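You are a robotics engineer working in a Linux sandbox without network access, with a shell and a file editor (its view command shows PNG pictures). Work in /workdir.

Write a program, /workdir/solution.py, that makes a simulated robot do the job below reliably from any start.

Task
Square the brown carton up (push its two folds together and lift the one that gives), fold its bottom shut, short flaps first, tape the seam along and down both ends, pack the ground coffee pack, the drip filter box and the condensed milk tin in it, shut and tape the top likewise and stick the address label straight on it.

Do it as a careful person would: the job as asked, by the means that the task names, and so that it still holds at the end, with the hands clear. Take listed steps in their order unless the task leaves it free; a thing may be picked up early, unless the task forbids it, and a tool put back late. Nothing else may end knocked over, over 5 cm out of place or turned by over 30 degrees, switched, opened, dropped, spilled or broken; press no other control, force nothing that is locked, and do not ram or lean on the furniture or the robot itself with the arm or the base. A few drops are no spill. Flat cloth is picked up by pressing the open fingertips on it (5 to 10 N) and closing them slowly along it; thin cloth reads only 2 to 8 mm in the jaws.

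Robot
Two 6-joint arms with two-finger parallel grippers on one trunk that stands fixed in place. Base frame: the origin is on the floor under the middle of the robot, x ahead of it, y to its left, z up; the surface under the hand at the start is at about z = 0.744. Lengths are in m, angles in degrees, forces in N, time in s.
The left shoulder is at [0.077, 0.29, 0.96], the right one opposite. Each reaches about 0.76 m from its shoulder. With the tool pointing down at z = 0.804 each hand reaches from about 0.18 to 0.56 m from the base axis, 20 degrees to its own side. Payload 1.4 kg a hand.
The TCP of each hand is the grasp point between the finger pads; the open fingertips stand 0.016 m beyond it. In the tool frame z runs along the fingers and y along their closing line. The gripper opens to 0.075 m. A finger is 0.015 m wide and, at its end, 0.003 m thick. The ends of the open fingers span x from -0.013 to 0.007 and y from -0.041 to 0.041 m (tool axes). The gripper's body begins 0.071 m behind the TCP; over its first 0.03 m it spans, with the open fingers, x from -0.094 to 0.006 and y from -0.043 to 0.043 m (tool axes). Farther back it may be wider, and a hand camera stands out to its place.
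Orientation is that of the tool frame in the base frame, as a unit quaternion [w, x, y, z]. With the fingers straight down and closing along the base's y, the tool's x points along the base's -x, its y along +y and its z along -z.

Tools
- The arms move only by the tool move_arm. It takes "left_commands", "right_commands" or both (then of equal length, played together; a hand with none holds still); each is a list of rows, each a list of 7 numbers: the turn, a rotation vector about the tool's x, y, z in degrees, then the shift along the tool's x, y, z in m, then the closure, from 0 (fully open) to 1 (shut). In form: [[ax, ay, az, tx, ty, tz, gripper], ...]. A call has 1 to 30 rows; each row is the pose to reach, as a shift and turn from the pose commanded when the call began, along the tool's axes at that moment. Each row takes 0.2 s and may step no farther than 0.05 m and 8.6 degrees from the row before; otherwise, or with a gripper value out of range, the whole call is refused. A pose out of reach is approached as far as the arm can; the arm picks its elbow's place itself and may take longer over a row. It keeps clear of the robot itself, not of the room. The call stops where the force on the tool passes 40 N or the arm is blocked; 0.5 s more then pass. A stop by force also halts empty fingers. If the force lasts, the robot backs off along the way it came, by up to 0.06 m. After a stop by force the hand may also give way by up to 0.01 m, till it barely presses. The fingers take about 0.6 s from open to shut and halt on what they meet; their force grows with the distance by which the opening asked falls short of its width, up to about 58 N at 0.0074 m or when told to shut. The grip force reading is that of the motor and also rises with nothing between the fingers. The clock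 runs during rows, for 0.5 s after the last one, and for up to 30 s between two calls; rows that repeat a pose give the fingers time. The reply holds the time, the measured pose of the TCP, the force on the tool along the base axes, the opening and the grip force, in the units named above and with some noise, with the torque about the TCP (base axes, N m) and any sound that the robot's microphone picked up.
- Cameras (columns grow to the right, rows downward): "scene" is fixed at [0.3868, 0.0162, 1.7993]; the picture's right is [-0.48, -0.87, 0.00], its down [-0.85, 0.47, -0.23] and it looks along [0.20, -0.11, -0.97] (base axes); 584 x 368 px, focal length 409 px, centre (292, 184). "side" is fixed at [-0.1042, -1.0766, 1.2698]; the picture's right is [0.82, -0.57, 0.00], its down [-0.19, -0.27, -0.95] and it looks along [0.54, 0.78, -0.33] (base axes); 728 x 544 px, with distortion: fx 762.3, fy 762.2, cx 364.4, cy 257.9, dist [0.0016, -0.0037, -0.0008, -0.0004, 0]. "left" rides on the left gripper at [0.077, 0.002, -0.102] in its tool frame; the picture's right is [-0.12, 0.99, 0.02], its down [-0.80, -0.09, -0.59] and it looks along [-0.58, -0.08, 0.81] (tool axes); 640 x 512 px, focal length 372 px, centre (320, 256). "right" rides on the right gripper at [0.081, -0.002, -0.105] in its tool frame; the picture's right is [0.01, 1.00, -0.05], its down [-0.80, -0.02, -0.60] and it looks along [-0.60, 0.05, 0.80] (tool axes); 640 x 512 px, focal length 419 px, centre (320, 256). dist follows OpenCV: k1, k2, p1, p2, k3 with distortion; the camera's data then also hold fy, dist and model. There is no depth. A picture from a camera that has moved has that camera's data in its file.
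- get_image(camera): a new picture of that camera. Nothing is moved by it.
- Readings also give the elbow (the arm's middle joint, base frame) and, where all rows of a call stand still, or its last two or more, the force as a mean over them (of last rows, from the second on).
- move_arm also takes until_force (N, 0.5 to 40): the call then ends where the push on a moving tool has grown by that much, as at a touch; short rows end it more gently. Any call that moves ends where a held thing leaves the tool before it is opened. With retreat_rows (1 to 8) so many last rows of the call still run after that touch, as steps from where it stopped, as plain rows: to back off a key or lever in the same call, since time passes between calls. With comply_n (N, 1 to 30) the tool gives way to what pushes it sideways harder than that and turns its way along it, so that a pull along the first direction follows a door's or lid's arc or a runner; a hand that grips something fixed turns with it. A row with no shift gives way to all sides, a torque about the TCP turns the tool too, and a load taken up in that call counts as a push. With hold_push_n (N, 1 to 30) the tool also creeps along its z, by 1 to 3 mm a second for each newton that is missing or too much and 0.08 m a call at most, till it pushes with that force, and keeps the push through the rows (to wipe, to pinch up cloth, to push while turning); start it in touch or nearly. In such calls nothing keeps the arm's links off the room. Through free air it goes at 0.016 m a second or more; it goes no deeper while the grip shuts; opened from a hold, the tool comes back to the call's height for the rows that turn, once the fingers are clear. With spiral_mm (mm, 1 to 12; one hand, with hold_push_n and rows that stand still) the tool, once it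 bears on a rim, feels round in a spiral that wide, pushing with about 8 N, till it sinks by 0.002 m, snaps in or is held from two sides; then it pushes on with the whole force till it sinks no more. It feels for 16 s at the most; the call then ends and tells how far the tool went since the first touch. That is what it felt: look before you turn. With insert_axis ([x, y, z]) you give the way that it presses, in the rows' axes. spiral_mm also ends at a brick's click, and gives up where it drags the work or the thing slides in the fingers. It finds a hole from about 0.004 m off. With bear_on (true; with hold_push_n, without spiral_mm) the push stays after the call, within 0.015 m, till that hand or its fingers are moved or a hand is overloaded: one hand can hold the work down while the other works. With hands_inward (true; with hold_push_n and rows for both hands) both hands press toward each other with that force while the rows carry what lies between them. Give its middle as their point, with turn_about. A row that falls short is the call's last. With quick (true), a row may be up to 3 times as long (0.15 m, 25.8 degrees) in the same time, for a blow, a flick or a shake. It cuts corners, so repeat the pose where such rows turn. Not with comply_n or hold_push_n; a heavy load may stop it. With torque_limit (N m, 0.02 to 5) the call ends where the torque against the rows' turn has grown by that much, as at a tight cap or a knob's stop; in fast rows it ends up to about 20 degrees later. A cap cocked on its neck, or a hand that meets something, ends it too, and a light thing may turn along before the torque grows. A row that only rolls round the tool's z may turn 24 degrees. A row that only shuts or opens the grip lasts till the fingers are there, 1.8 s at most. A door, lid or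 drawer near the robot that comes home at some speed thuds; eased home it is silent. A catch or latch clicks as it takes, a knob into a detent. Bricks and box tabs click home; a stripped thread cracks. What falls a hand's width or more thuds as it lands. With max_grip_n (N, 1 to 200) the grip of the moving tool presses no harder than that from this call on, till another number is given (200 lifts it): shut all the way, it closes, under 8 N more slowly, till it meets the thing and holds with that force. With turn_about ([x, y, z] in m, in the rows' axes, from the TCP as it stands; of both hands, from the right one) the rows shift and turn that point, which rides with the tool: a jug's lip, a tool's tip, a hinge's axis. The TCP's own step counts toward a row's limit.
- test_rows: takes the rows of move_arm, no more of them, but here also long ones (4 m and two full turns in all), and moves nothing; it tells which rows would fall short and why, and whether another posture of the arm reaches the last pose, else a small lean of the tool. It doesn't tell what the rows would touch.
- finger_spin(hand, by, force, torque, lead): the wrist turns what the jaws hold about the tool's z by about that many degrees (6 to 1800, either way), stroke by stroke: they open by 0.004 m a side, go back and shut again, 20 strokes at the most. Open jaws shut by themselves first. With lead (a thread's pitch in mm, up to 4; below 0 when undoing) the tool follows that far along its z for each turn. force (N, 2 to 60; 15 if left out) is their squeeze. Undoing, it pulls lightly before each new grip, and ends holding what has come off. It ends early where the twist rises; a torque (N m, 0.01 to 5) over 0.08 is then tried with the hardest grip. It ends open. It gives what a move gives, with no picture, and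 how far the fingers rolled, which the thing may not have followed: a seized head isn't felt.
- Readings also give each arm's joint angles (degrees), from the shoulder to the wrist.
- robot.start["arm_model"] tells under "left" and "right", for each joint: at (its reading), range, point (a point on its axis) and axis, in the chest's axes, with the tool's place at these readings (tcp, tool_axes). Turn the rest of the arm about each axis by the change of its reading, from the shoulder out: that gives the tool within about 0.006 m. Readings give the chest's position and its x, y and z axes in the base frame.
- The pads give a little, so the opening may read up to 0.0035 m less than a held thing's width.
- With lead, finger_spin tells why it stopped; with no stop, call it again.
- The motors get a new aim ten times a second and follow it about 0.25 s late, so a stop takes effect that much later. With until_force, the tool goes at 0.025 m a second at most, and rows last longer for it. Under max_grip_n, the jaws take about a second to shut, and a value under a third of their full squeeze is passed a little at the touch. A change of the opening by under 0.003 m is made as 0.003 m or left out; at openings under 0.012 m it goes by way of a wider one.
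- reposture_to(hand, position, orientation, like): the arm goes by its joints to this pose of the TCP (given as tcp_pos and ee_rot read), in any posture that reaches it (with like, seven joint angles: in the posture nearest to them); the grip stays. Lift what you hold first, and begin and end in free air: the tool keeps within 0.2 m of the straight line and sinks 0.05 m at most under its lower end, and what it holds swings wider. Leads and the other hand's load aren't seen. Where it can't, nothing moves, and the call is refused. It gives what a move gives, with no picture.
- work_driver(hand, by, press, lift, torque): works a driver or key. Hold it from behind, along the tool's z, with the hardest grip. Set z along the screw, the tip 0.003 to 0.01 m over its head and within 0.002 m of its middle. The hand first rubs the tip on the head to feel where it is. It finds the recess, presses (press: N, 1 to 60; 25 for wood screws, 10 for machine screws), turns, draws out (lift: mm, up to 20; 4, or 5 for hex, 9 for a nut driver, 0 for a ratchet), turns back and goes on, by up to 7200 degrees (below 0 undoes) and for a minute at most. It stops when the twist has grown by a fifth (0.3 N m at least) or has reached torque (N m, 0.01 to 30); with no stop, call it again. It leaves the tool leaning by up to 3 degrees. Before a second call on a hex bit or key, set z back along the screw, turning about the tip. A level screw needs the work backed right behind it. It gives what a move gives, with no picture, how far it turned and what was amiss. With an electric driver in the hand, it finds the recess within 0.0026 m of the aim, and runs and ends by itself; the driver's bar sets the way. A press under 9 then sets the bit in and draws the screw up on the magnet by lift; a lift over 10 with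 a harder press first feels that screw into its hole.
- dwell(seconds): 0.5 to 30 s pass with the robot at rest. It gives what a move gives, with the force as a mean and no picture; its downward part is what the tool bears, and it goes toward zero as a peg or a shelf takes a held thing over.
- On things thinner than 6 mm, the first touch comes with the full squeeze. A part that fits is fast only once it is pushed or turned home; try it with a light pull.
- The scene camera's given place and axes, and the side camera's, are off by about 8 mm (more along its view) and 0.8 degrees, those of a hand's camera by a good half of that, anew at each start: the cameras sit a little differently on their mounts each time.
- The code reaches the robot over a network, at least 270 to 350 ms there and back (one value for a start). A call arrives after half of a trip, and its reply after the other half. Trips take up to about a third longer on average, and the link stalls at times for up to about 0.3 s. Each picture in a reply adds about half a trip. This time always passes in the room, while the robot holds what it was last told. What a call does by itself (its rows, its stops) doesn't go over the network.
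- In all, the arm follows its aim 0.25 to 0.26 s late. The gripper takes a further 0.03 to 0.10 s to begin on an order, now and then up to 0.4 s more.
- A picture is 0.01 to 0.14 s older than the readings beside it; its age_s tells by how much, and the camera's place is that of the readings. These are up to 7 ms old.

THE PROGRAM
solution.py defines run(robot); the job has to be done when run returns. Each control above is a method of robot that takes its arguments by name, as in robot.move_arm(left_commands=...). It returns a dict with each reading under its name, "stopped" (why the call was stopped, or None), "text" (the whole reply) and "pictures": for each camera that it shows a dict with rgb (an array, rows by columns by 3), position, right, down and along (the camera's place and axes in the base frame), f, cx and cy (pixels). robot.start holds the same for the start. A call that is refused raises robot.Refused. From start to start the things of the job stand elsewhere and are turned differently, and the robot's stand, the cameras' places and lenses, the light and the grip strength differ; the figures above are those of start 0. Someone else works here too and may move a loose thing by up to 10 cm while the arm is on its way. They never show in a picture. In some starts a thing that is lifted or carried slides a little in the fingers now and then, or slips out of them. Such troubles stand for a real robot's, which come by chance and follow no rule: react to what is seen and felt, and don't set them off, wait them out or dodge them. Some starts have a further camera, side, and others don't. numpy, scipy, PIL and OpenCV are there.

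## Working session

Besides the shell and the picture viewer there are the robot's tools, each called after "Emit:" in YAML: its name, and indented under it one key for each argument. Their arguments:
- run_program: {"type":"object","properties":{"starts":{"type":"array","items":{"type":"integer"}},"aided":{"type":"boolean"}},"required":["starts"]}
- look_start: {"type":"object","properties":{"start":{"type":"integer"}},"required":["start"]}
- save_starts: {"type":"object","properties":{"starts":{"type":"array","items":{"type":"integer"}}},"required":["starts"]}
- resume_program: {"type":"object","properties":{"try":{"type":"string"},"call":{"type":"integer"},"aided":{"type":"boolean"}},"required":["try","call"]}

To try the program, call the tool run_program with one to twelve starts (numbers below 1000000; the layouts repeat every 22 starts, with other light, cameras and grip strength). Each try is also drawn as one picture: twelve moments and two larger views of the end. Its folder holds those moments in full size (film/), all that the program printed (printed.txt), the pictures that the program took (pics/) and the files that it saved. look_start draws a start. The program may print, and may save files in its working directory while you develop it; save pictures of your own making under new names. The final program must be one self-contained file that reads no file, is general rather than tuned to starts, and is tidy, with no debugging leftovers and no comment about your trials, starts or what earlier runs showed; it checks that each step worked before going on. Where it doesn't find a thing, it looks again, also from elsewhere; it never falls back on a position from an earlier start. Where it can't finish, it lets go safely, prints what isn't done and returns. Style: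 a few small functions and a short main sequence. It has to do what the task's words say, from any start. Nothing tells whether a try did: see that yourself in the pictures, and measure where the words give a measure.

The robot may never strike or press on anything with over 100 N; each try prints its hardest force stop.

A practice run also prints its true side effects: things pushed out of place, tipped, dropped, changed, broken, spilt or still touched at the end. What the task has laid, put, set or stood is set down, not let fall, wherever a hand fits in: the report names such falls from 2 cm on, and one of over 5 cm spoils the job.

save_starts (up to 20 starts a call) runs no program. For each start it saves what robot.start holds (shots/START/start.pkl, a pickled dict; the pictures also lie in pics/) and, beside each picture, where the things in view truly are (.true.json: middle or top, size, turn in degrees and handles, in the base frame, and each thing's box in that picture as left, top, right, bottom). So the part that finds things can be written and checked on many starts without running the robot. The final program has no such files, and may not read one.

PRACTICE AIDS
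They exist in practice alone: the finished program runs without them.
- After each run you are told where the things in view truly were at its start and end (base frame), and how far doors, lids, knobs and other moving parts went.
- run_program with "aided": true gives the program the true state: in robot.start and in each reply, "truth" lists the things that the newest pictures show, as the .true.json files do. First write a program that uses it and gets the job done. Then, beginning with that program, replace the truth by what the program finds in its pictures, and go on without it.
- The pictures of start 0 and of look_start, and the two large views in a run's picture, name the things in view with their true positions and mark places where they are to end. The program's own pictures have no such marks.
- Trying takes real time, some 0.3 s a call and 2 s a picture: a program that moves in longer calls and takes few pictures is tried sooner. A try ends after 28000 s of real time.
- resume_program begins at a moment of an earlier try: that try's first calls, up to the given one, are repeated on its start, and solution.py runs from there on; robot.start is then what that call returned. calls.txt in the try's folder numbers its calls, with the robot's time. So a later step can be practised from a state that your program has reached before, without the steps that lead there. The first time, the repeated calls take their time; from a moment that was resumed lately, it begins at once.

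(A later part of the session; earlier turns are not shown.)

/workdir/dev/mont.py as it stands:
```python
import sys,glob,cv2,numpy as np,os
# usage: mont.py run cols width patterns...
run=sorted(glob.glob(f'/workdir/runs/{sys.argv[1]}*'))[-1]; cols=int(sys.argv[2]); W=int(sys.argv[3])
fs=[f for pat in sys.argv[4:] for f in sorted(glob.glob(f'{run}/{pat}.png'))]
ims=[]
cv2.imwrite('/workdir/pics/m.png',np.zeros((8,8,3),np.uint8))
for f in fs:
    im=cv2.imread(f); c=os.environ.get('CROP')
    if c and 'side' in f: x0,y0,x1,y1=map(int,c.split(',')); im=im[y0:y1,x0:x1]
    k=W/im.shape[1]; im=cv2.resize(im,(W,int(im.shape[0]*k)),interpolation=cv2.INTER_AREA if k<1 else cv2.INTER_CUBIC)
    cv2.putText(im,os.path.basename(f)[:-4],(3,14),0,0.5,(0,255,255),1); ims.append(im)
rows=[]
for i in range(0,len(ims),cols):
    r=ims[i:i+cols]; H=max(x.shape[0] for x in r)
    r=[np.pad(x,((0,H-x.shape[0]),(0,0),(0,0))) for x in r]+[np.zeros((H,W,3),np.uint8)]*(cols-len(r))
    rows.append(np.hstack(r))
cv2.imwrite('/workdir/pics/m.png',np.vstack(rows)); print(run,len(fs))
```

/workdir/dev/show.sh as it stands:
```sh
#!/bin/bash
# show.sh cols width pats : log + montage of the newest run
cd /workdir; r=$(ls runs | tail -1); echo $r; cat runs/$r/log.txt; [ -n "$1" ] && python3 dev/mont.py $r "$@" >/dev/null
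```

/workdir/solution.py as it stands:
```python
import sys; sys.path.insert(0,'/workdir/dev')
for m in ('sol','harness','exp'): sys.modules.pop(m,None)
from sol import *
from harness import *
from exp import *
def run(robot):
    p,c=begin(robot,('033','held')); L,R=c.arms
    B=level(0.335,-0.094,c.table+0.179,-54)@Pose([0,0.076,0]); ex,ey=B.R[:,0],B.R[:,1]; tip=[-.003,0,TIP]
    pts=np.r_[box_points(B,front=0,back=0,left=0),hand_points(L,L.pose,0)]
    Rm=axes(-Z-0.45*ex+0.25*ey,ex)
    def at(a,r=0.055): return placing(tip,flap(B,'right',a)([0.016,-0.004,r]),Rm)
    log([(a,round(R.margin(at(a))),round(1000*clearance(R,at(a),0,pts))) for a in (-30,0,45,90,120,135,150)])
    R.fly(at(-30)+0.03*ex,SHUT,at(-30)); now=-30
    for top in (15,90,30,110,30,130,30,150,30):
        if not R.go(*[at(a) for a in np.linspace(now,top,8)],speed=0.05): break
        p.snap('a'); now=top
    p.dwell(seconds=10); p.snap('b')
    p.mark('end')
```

Emit:
resume_program:
  try: "033_start3"
  call: 114
  aided: true

```text
start 3: the program ran to its end; ended at 281 s after 21 calls; force stops 0; side effects: parcel phin broken; parcel front bottom is still touched; picture: runs/034_start3/film.png
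truly, at the start (base frame, m): brown carton middle [0.365, -0.091, 0.751], turned -83.0 degrees; ground coffee pack middle [0.311, 0.262, 0.77], turned -73.0 degrees; brown carton inside top [0.32, -0.096, 0.827], turned -83.0 degrees; drip filter box middle [0.309, 0.133, 0.784], turned -24.0 degrees; condensed milk tin middle [0.382, 0.287, 0.777], turned -39.0 degrees; address label middle [0.615, 0.224, 0.824], turned -56.0 degrees; brown carton left bottom flap middle [0.276, -0.066, 0.757], turned to 0.0 degrees (shut 90.0, open 0.0); brown carton front bottom flap middle [0.276, -0.102, 0.751], turned to 0.0 degrees (shut 90.0, open 0.0); brown carton left wall middle [0.36, -0.056, 0.757], turned to 2.0 degrees (shut 90.0, open 0.0); brown carton left top flap middle [0.445, -0.046, 0.757], turned to 0.0 degrees (shut 90.0, open 0.0); brown carton back bottom flap middle [0.295, -0.251, 0.76], turned to 0.0 degrees (shut 90.0, open 0.0); brown carton front top flap middle [0.453, -0.08, 0.751], turned to 0.0 degrees (shut 90.0, open 0.0); brown carton back wall middle [0.383, -0.24, 0.76], turned to 178.0 degrees (shut 90.0, open 0.0); brown carton right bottom flap middle [0.303, -0.285, 0.753], turned to -0.0 degrees (shut 90.0, open 0.0); brown carton right wall middle [0.387, -0.275, 0.753], turned to 2.0 degrees (shut 90.0, open 0.0); brown carton back top flap middle [0.471, -0.229, 0.76], turned to 0.0 degrees (shut 90.0, open 0.0)
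truly, at the end (base frame, m): brown carton middle [0.331, -0.085, 0.875], turned -54.0 degrees; ground coffee pack middle [0.311, 0.262, 0.77], turned -73.0 degrees; brown carton inside top [0.393, -0.039, 0.92], turned -54.0 degrees; drip filter box middle [0.487, 0.308, 0.784], turned 1.0 degrees; condensed milk tin middle [0.382, 0.287, 0.777], turned -39.0 degrees; address label middle [0.615, 0.224, 0.824], turned -56.0 degrees; brown carton right bottom flap middle [0.444, -0.112, 0.958], turned to 19.1 degrees (shut 90.0, open 0.0); brown carton front bottom flap middle [0.331, -0.085, 0.964], turned to -0.7 degrees (shut 90.0, open 0.0); brown carton left bottom flap middle [0.32, 0.059, 0.96], turned to 0.0 degrees (shut 90.0, open 0.0); brown carton right wall middle [0.453, -0.121, 0.875], turned to 97.6 degrees (shut 90.0, open 0.0); brown carton back bottom flap middle [0.441, 0.021, 0.964], turned to 0.8 degrees (shut 90.0, open 0.0); brown carton left wall middle [0.32, 0.059, 0.875], turned to 97.6 degrees (shut 90.0, open 0.0); brown carton back wall middle [0.442, 0.022, 0.875], turned to 82.4 degrees (shut 90.0, open 0.0); brown carton right top flap middle [0.453, -0.121, 0.79], turned to -0.0 degrees (shut 90.0, open 0.0); brown carton front top flap middle [0.33, -0.085, 0.787], turned to -1.0 degrees (shut 90.0, open 0.0); brown carton left top flap middle [0.32, 0.059, 0.79], turned to 0.0 degrees (shut 90.0, open 0.0)
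truly, parts that move: brown carton left bottom flap turns from 90 (shut) to 0 (open) degrees: 0 at the start, 0 to 0 on the way, 0 at the end; brown carton front bottom flap turns from 90 (shut) to 0 (open) degrees: 0 at the start, -3.9 to 0.2 on the way, -0.7 at the end; brown carton left wall turns from 90 (shut) to 0 (open) degrees: 2 at the start, 2 to 100.2 on the way, 97.6 at the end; brown carton left top flap turns from 90 (shut) to 0 (open) degrees: 0 at the start, 0 to 0 on the way, 0 at the end; brown carton back bottom flap turns from 90 (shut) to 0 (open) degrees: 0 at the start, 0 to 0.9 on the way, 0.8 at the end; brown carton front top flap turns from 90 (shut) to 0 (open) degrees: 0 at the start, -7.4 to 1.3 on the way, -1 at the end; brown carton back wall turns from 90 (shut) to 0 (open) degrees: 178 at the start, 79.8 to 178 on the way, 82.4 at the end; brown carton right bottom flap turns from 90 (shut) to 0 (open) degrees: -0 at the start, -0 to 35.8 on the way, 19.1 at the end
```

```bash
cd /workdir && CROP=130,40,620,450 dev/show.sh 5 290 '*side'
```

```text
034_start3
[(-30, 0, 46), (0, 3, 46), (45, 9, 29), (90, 12, 20), (120, 11, 13), (135, 10, 10), (150, 9, -2)]
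#115 r 495,-164,975 d=0,-1,-4/1 F=5,0,1 g=0
#116 r 471,-132,986 d=1,-3,-2/1 F=7,0,2 g=0
   a [335,-94,875 yaw -54 tilt 90] ftf=1 lw=100 rbf=7
#118 r 473,-102,949 d=28,-7,11/7 F=8,-8,14 g=0
   a [337,-85,875 yaw -53 tilt 90] btf=4 fbf=-3 lw=100 rbf=31
#120 r 467,-120,984 d=4,-1,1/1 F=-5,-2,-2 g=0
   a [334,-88,875 yaw -54 tilt 90] lw=98 rbf=16
#122 r 480,-101,937 d=34,-5,18/9 F=4,-9,18 g=0
   a [337,-83,875 yaw -54 tilt 90] btf=5 fbf=-4 ftf=-2 lw=100 rbf=34
#124 r 465,-120,984 d=2,-1,1/1 F=-5,-1,-3 g=0
   a [333,-86,875 yaw -54 tilt 90] fbf=-1 lw=99 rbf=17
#126 r 484,-103,922 d=34,0,21/9 F=3,-6,25 g=0
   a [337,-81,875 yaw -54 tilt 90] btf=6 fbf=-4 ftf=-4 lw=99 rbf=36
#128 r 465,-119,984 d=2,0,1/1 F=-5,-1,-2 g=0
   a [331,-84,875 yaw -54 tilt 90] lw=98 rbf=18
#130 r 489,-102,915 d=31,12,28/9 F=-3,-6,27 g=0
   a [339,-77,875 yaw -52 tilt 90] btf=10 fbf=-3 ftf=-7 lw=98 rbf=35
#132 r 465,-119,984 d=2,0,0/1 F=-5,0,-1 g=0
   a [331,-84,875 yaw -53 tilt 90] lw=98 rbf=19
#134 l 306,-40,972  F=-1,2,2 g=3 | r 464,-119,984  F=-5,-1,-3 g=0
   b [331,-85,875 yaw -54 tilt 90] lw=98 rbf=19
MARK end 135
```

```bash
cd /workdir && sed -i 's/(\[0.016,-0.004,r\])/([np.interp(a,[40,85],[-0.04,0.012]),-0.004,r])/; s/r=0.055/r=0.06/; s/(15,90,30,110,30,130,30,150,30)/(15,45,90,30,110,30,130,30,150,30)/' solution.py && python3 dev/dry.py; head -1 /tmp/dry/log.txt
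```

```text
LIMIT call 115 right rows [23 26] of 27 joint [5]
LIMIT call 116 right rows [0 5] of 8 joint [5]
dry ok 137
[(-30, -5, 19), (0, 0, 17), (45, 8, 9), (90, 13, 16), (120, 12, 9), (135, 11, 6), (150, 9, -2)]
```

Emit:
resume_program:
  try: "033_start3"
  call: 114
  aided: true

```text
start 3: the program ran to its end; ended at 286 s after 23 calls; force stops 0; side effects: parcel phin broken; parcel front bottom is still touched; picture: runs/035_start3/film.png
truly, at the start (base frame, m): brown carton middle [0.365, -0.091, 0.751], turned -83.0 degrees; ground coffee pack middle [0.311, 0.262, 0.77], turned -73.0 degrees; brown carton inside top [0.32, -0.096, 0.827], turned -83.0 degrees; drip filter box middle [0.309, 0.133, 0.784], turned -24.0 degrees; condensed milk tin middle [0.382, 0.287, 0.777], turned -39.0 degrees; address label middle [0.615, 0.224, 0.824], turned -56.0 degrees; brown carton left bottom flap middle [0.276, -0.066, 0.757], turned to 0.0 degrees (shut 90.0, open 0.0); brown carton front bottom flap middle [0.276, -0.102, 0.751], turned to 0.0 degrees (shut 90.0, open 0.0); brown carton left wall middle [0.36, -0.056, 0.757], turned to 2.0 degrees (shut 90.0, open 0.0); brown carton left top flap middle [0.445, -0.046, 0.757], turned to 0.0 degrees (shut 90.0, open 0.0); brown carton back bottom flap middle [0.295, -0.251, 0.76], turned to 0.0 degrees (shut 90.0, open 0.0); brown carton front top flap middle [0.453, -0.08, 0.751], turned to 0.0 degrees (shut 90.0, open 0.0); brown carton back wall middle [0.383, -0.24, 0.76], turned to 178.0 degrees (shut 90.0, open 0.0); brown carton right bottom flap middle [0.303, -0.285, 0.753], turned to -0.0 degrees (shut 90.0, open 0.0); brown carton right wall middle [0.387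, -0.275, 0.753], turned to 2.0 degrees (shut 90.0, open 0.0); brown carton back top flap middle [0.471, -0.229, 0.76], turned to 0.0 degrees (shut 90.0, open 0.0)
truly, at the end (base frame, m): brown carton middle [0.336, -0.092, 0.876], turned -55.0 degrees; ground coffee pack middle [0.311, 0.262, 0.77], turned -73.0 degrees; brown carton inside top [0.399, -0.047, 0.921], turned -55.0 degrees; drip filter box middle [0.487, 0.308, 0.784], turned 1.0 degrees; condensed milk tin middle [0.382, 0.287, 0.777], turned -39.0 degrees; address label middle [0.615, 0.224, 0.824], turned -56.0 degrees; brown carton front bottom flap middle [0.336, -0.092, 0.965], turned to -0.5 degrees (shut 90.0, open 0.0); brown carton right bottom flap middle [0.446, -0.11, 0.933], turned to 74.4 degrees (shut 90.0, open 0.0); brown carton left bottom flap middle [0.336, 0.041, 0.961], turned to 0.0 degrees (shut 90.0, open 0.0); brown carton right wall middle [0.466, -0.142, 0.877], turned to 87.3 degrees (shut 90.0, open 0.0); brown carton left wall middle [0.336, 0.041, 0.876], turned to 87.3 degrees (shut 90.0, open 0.0); brown carton back bottom flap middle [0.466, -0.008, 0.965], turned to -0.4 degrees (shut 90.0, open 0.0); brown carton back wall middle [0.465, -0.009, 0.876], turned to 92.7 degrees (shut 90.0, open 0.0); brown carton front top flap middle [0.336, -0.093, 0.788], turned to -0.7 degrees (shut 90.0, open 0.0); brown carton right top flap middle [0.465, -0.142, 0.792], turned to -0.0 degrees (shut 90.0, open 0.0); brown carton left top flap middle [0.336, 0.04, 0.791], turned to 0.0 degrees (shut 90.0, open 0.0)
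truly, parts that move: brown carton left bottom flap turns from 90 (shut) to 0 (open) degrees: 0 at the start, 0 to 0 on the way, 0 at the end; brown carton front bottom flap turns from 90 (shut) to 0 (open) degrees: 0 at the start, -3.2 to 0 on the way, -0.5 at the end; brown carton left wall turns from 90 (shut) to 0 (open) degrees: 2 at the start, 2 to 98.1 on the way, 87.3 at the end; brown carton left top flap turns from 90 (shut) to 0 (open) degrees: 0 at the start, 0 to 0 on the way, 0 at the end; brown carton back bottom flap turns from 90 (shut) to 0 (open) degrees: 0 at the start, -0.4 to 0.9 on the way, -0.4 at the end; brown carton front top flap turns from 90 (shut) to 0 (open) degrees: 0 at the start, -3.1 to 1.3 on the way, -0.7 at the end; brown carton back wall turns from 90 (shut) to 0 (open) degrees: 178 at the start, 81.9 to 178 on the way, 92.7 at the end; brown carton right bottom flap turns from 90 (shut) to 0 (open) degrees: -0 at the start, -0 to 134.7 on the way, 74.4 at the end
```

```bash
cd /workdir && CROP=130,40,620,450 dev/show.sh 5 290 '*side'
```

```text
035_start3
[(-30, -5, 19), (0, 0, 17), (45, 8, 9), (90, 13, 16), (120, 12, 9), (135, 11, 6), (150, 9, -2)]
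#115 r 445,-201,979 d=-3,-1,-4/1 F=4,0,0 g=0
#116 r 429,-167,990 d=4,-5,-2/2 F=7,-1,0 g=0
   a [335,-94,875 yaw -54 tilt 90] ftf=1 lw=91 rbf=13
#118 r 430,-143,983 d=17,-7,5/5 F=3,-5,4 g=0
   a [334,-93,875 yaw -54 tilt 90] ftf=1 lw=98 rbf=22
#120 r 469,-105,951 d=32,-13,13/9 F=5,-11,11 g=0
   a [335,-86,875 yaw -54 tilt 90] fbf=-2 ftf=-1 lw=98 rbf=32
#122 r 421,-152,987 d=6,-2,0/2 F=-2,-1,-2 g=0
   a [330,-90,875 yaw -55 tilt 90] lw=97 rbf=20
#124 l 307,-40,972  F=-5,5,3 g=3 | r 479,-103,936 d=39,-9,19/11 F=6,-10,18 g=0
   a [334,-84,875 yaw -54 tilt 90] btf=3 fbf=-3 ftf=-3 lw=98 rbf=36
#126 r 419,-153,987 d=3,-3,-1/1 F=-3,0,0 g=0
   a [328,-89,875 yaw -55 tilt 90] lw=95 rbf=21
#128 r 443,-95,903 d=-2,6,5/2 F=0,1,4 g=0
   a [335,-86,875 yaw -54 tilt 90] btf=1 lw=87 rbf=122
#130 r 418,-150,985 d=2,0,-2/1 F=-1,0,-2 g=0
   a [335,-89,876 yaw -54 tilt 90] lw=88 rbf=66
#132 r 449,-105,888 d=-5,8,4/2 F=-2,2,5 g=0
   a [335,-91,876 yaw -55 tilt 90] lw=86 rbf=135
#134 r 418,-149,985 d=2,1,-3/1 F=1,0,-2 g=0
   a [336,-92,876 yaw -55 tilt 90] lw=87 rbf=74
#136 l 309,-47,973  F=0,0,0 g=3 | r 417,-150,985  F=-1,0,-2 g=0
   b [336,-92,876 yaw -55 tilt 90] lw=87 rbf=74
MARK end 137
```

```bash
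cd /workdir; ls src dev runs | head -100
```

```text
dev:
__pycache__
b.sh
cal.pkl
cal1.py
cal1b.py
cal2.pkl
cal2.py
cal2_a.pkl
cal2b.py
cal3.py
cal4.py
cal5.py
cal_a.pkl
dry.py
exp.py
harness.py
lib.py
mont.py
s1.py
s2.py
s3.py
s4.py
show.sh
sol.py
t1.py
t2.py
tips.py
util.py

runs:
003_start0
004_start0
005_start10
006_start16
007_start3
008_start18
008_start3
008_start9
009_start3
010_start18
010_start3
011_start18
012_start3
013_start3
014_start3
015_start3
016_start3
017_start3
018_start3
019_start3
020_start3
021_start3
022_start3
023_start3
024_start3
025_start3
026_start3
027_start3
028_start3
029_start3
030_start3
031_start3
032_start3
033_start3
034_start3
035_start3

src:
a_geometry.py
b_arm.py
c_pictures.py
d_calibrate.py
e_cell.py
```

```bash
cd /workdir; cat src/a_geometry.py src/b_arm.py
```

```text
"""Erects a flat carton, tapes its bottom, packs it, tapes its top and labels it."""
import cv2
import numpy as np
from scipy import ndimage
from scipy.optimize import least_squares
from scipy.spatial.transform import Rotation

# ---------------------------------------------------------------- geometry

X, Y, Z = np.eye(3)
DOWN = np.diag([-1.0, 1.0, -1.0])


class Failed(Exception):
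    """A step could not be done."""


def unit(v):
    return np.asarray(v, float) / np.linalg.norm(v)


def turn(vector):
    """Rotation matrix of a rotation vector in degrees."""
    return cv2.Rodrigues(np.radians(np.asarray(vector, float)))[0]


def turn_of(matrix):
    """Rotation vector, in degrees, of a rotation matrix."""
    return Rotation.from_matrix(matrix).as_rotvec(degrees=True)


def heading(v):
    return np.degrees(np.arctan2(v[1], v[0]))


def wrap(angle, period=360):
    return (angle + period / 2) % period - period / 2


def axes(z, x):
    """Orientation with the given z axis and its x axis as near to x as can be."""
    z = unit(z)
    x = unit(x - z * (z @ x))
    return np.stack([x, np.cross(z, x), z], 1)


class Pose:
    """A rigid placement; `@` chains placements, a call maps points."""

    def __init__(self, p=(0, 0, 0), R=np.eye(3)):
        self.p, self.R = np.array(p, float), np.array(R, float)

    def __matmul__(self, other):
        return Pose(self(other.p), self.R @ other.R)

    def __call__(self, points):
        return np.asarray(points, float) @ self.R.T + self.p

    def __add__(self, shift):
        return Pose(self.p + shift, self.R)

    def __sub__(self, shift):
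        return Pose(self.p - shift, self.R)

    def inverse(self):
        return Pose(-self.p @ self.R, self.R.T)

    def toward(self, other, share):
        return Pose(self.p + share * (other.p - self.p), self.R @ turn(share * turn_of(self.R.T @ other.R)))

    def distance(self, other):
        """Metres and degrees between two poses."""
        return np.linalg.norm(other.p - self.p), np.linalg.norm(turn_of(self.R.T @ other.R))

    def nudged(self, x):
        """Shifted by x[:3] millimetres and turned by x[3:] degrees along its own axes."""
        return self @ Pose(x[:3] / 1000, turn(x[3:6]))


def level(x, y, z, yaw):
    return Pose((x, y, z), turn(yaw * Z))


def placing(local, point, R):
    """The pose with orientation R that puts its own point `local` on `point`."""
    return Pose(point - R @ local, R)


# ---------------------------------------------------------------- arms

JOINT_LOW = np.array([-148, -88, 18, -88, 2, -118])
JOINT_HIGH = np.array([173, 118, 175, 88, 178, 118])
UPPER_ARM, FOREARM, WRIST = 0.264, np.array([0.245, 0, 0.06]), 0.074
HAND = np.array([0.044, 0, 0.1663])
STIFFNESS = np.array([160, 220, 190, 17, 15, 10])
OPENING, TIP = 0.075, 0.016
OPEN, SHUT = 0.0, 1.0


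class Arm:
    """One arm. Poses are true ones: `error` maps them to and from what the motors read."""

    load = (0.0, np.zeros(3))  # weight of what is held, and its place in the tool's frame

    def __init__(self, robot, side):
        self.robot, self.side = robot, side
        self.sign = 1 if side == "right" else -1
        self.shoulder = np.array([0.06, -0.3 * self.sign, 0.96])
        self.error = np.zeros(17)  # joint offsets 6, sag 2, shift 3, camera mount 6
        self.note(robot.start)
        self.command = self.aim = self.reading
        self.home = self.joints(self.reading)
        self.grip = OPEN
        self.mount = self.reading.inverse() @ Picture(robot.start["pictures"][side]).pose

    def note(self, reply):
        w, *xyz = reply[self.side + "_ee_rot"]
        self.reading = Pose(reply[self.side + "_tcp_pos"], Rotation.from_quat([*xyz, w]).as_matrix())
        self.force = np.array(reply[self.side + "_wrist_force"])
        self.gap = reply[self.side + "_finger_gap"]

    def chain(self, q):
        """Tool pose, joint places and joint axes at joint angles q."""
        s = self.sign
        R = turn(s * q[0] * Z)
        across, shoulder = R[:, 1], self.shoulder + 0.02 * R[:, 0]
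        R = R @ turn(q[1] * Y)
        elbow = shoulder + UPPER_ARM * R[:, 2]
        R = R @ turn((q[2] - 90) * Y)
        pitch = elbow + R @ FOREARM
        R = R @ turn(q[3] * Y)
        wrist, yaw_axis = pitch + WRIST * R[:, 0], -s * R[:, 2]
        R = R @ turn(s * (90 - q[4]) * Z) @ turn(s * q[5] * X) @ turn(90 * Y)
        return (Pose(wrist + R @ HAND, R), np.array([self.shoulder, shoulder, elbow, pitch, wrist, wrist]),
                np.array([s * Z, across, across, across, yaw_axis, s * R[:, 2]]))

    def joints(self, pose):
        """Joint angles for a tool pose; beyond reach they leave their ranges."""
        wrist = pose(-HAND) - self.shoulder
        swing = heading(wrist)
        M = turn(-swing * Z) @ pose.R @ turn(-90 * Y)
        pitch = np.arctan2(-M[2, 0], M[0, 0])
        out, up = np.hypot(*wrist[:2]) - 0.02 - WRIST * np.cos(pitch), wrist[2] + WRIST * np.sin(pitch)
        fore = np.linalg.norm(FOREARM)
        cosine = (out ** 2 + up ** 2 - UPPER_ARM ** 2 - fore ** 2) / (2 * UPPER_ARM * fore)
        bend = np.arccos(np.clip(cosine, -1, 1)) - max(cosine - 1, 0)
        lean = np.arctan2(out, up) - np.arctan2(fore * np.sin(bend), UPPER_ARM + fore * np.cos(bend))
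        elbow = bend + np.arctan2(FOREARM[2], FOREARM[0])
        return np.degrees([np.radians(self.sign * swing), lean, elbow, pitch + np.pi / 2 - lean - elbow,
                           np.pi / 2 - self.sign * np.arcsin(np.clip(M[1, 0], -1, 1)),
                           self.sign * np.arctan2(-M[1, 2], M[1, 1])])

    def true_pose(self, q):
        """Where the tool is when the motors read q."""
        pose, places, directions = self.chain(q)
        centres = np.array([(places[1] + places[2]) / 2, (places[2] + places[3]) / 2,
                            places[4] - 0.05 * self.sign * directions[4], places[4] + 0.066 * pose.R[:, 2]])
        borne = np.triu(np.ones((4, 4))) * [14.4, 9.6, 4.6, 8.8]
        levers = borne @ centres - borne.sum(1)[:, None] * places[1:5]
        torques = levers[:, 0] * directions[1:5, 1] - levers[:, 1] * directions[1:5, 0]
        bent = q + self.error[:6] + np.r_[0, self.error[6:8].repeat(2) * torques, 0]
        shift = self.error[8:11] / 1000
        jacobian = np.r_[np.cross(directions, pose.p - places).T, directions.T]
        effort = np.degrees(np.linalg.norm(np.linalg.solve(jacobian + 1e-9 * np.eye(6), np.r_[shift, 0, 0, 0])))
        return self.chain(bent)[0] + shift * (14 / max(effort, 14)) ** 2

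    def solve(self, pose):
        """Motor angles that bring the tool to a true pose."""
        wanted = self.joints(pose)
        q = wanted
        for _ in range(4):
            q = np.clip(q, JOINT_LOW - 3, JOINT_HIGH + 3)
            q = q + wanted - self.joints(self.true_pose(q))
        return q

    def margin(self, *poses):
        """Degrees left to the nearest joint limit over these poses."""
        q = np.array([self.solve(pose) for pose in poses])
        return min((q - JOINT_LOW).min(), (JOINT_HIGH - q).min())

    @property
    def pose(self):
        return self.true_pose(self.joints(self.reading))

    def swing(self, q):
        """Poses along a straight line in joint space from the present aim to q."""
        start = self.joints(self.command)
        count = int(np.abs(q - start).max() / 20) + 1
        return [self.true_pose(start + (q - start) * (k + 1) / count) for k in range(count)]

    def camera_pose(self, picture):
        """True pose of the hand camera that took this picture."""
        q = self.joints(picture.told @ self.mount.inverse())
        return (self.true_pose(q) @ self.mount).nudged(self.error[11:])

    def look(self):
        picture = Picture(self.robot.get_image(camera=self.side)["pictures"][self.side])
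        picture.pose = self.camera_pose(picture)
        return picture

    def go(self, *steps, **options):
        return move({self: steps}, **options)

    def fly(self, pose, *steps, **options):
        """Goes to a pose in free air by the shortest way of the joints, then through the steps."""
        return self.go(*self.swing(self.solve(pose))[:-1], pose, *steps, **options)

    def pointing(self, point, lean, camera):
        """Tool orientation that leans from straight down away from the shoulder, its camera side toward `camera`."""
        outward = unit((point - self.shoulder) * [1, 1, 0])
        return turn(lean * np.cross(outward, Z)) @ axes(-Z, camera)

    def bend(self, q, force, point):
        """Degrees that the soft joints have to be led by to press with a force at a point of the tool."""
        pose, places, directions = self.chain(q)
        return np.degrees(np.cross(directions, pose(point) - places) @ force / STIFFNESS)

    def pressing(self, pose, force, point=TIP * Z):
        """The aim that presses with this force when the tool is held at `pose`."""
        q = self.joints(pose)
        return self.chain(q + self.bend(q, force, point))[0]

    def order(self, pose):
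        """The pose to command for a true one, the load allowed for."""
        q = np.clip(self.solve(pose), JOINT_LOW, JOINT_HIGH)
        weight, point = self.load
        return self.chain(np.clip(q + self.bend(q, weight * Z, point), JOINT_LOW, JOINT_HIGH))[0]

    def settle(self, pose, within=0.0015):
        """Goes to a pose and makes up for the way the soft joints fall short of it."""
        self.go(pose)
        for _ in range(3):
            short = pose.p - self.pose.p
            if np.linalg.norm(short) < within or np.linalg.norm(self.aim.p + short - pose.p) > 0.025:
                break
            self.go(self.aim + 0.8 * short, self.grip)


def plan_rows(ways, speed, spin):
    """Splits the arms' steps (poses, or closures of the grip) into rows of equal number."""
    now = {arm: (arm.aim, arm.grip) for arm in ways}
    rows = []
    for index in range(max(map(len, ways.values()))):
        goal, count = dict(now), 1
        for arm, steps in ways.items():
            step = steps[index] if index < len(steps) else now[arm][0]
            if isinstance(step, Pose):
                goal[arm] = (step, now[arm][1])
                metres, degrees = now[arm][0].distance(step)
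                count = max(count, int(np.ceil(max(metres / speed, degrees / spin) / 0.2 - 1e-6)))
            else:
                goal[arm] = (now[arm][0], step)
        rows += [{arm: (now[arm][0].toward(goal[arm][0], (k + 1) / count), goal[arm][1]) for arm in ways}
                 for k in range(count)]
        now = goal
    return rows


def move(ways, speed=0.18, spin=36, **options):
    """Moves arms through their steps together; tells whether they got to the end unstopped."""
    rows = plan_rows(ways, speed, spin)
    for first in range(0, len(rows), 30):
        batch, commands, ends = rows[first:first + 30], {}, {}
        for arm in ways:
            commands[arm.side + "_commands"], ends[arm] = [], arm.command
            for row in batch:
                wanted = arm.order(row[arm][0])
                metres, degrees = ends[arm].distance(wanted)
                ends[arm] = ends[arm].toward(wanted, 1 / max(1, metres / 0.049, degrees / 8.4))
                step = arm.command.inverse() @ ends[arm]
                commands[arm.side + "_commands"].append(np.r_[turn_of(step.R), step.p, row[arm][1]].tolist())
        reply = arm.robot.move_arm(**commands, **options)
        stopped = bool(reply["stopped"]) or "out of reach" in reply["text"]
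        for arm in ways:
            arm.note(reply)
            arm.grip = batch[-1][arm][1]
            arm.command, arm.aim = (arm.reading, arm.pose) if stopped else (ends[arm], batch[-1][arm][0])
        if stopped:
            return False
    return True
```

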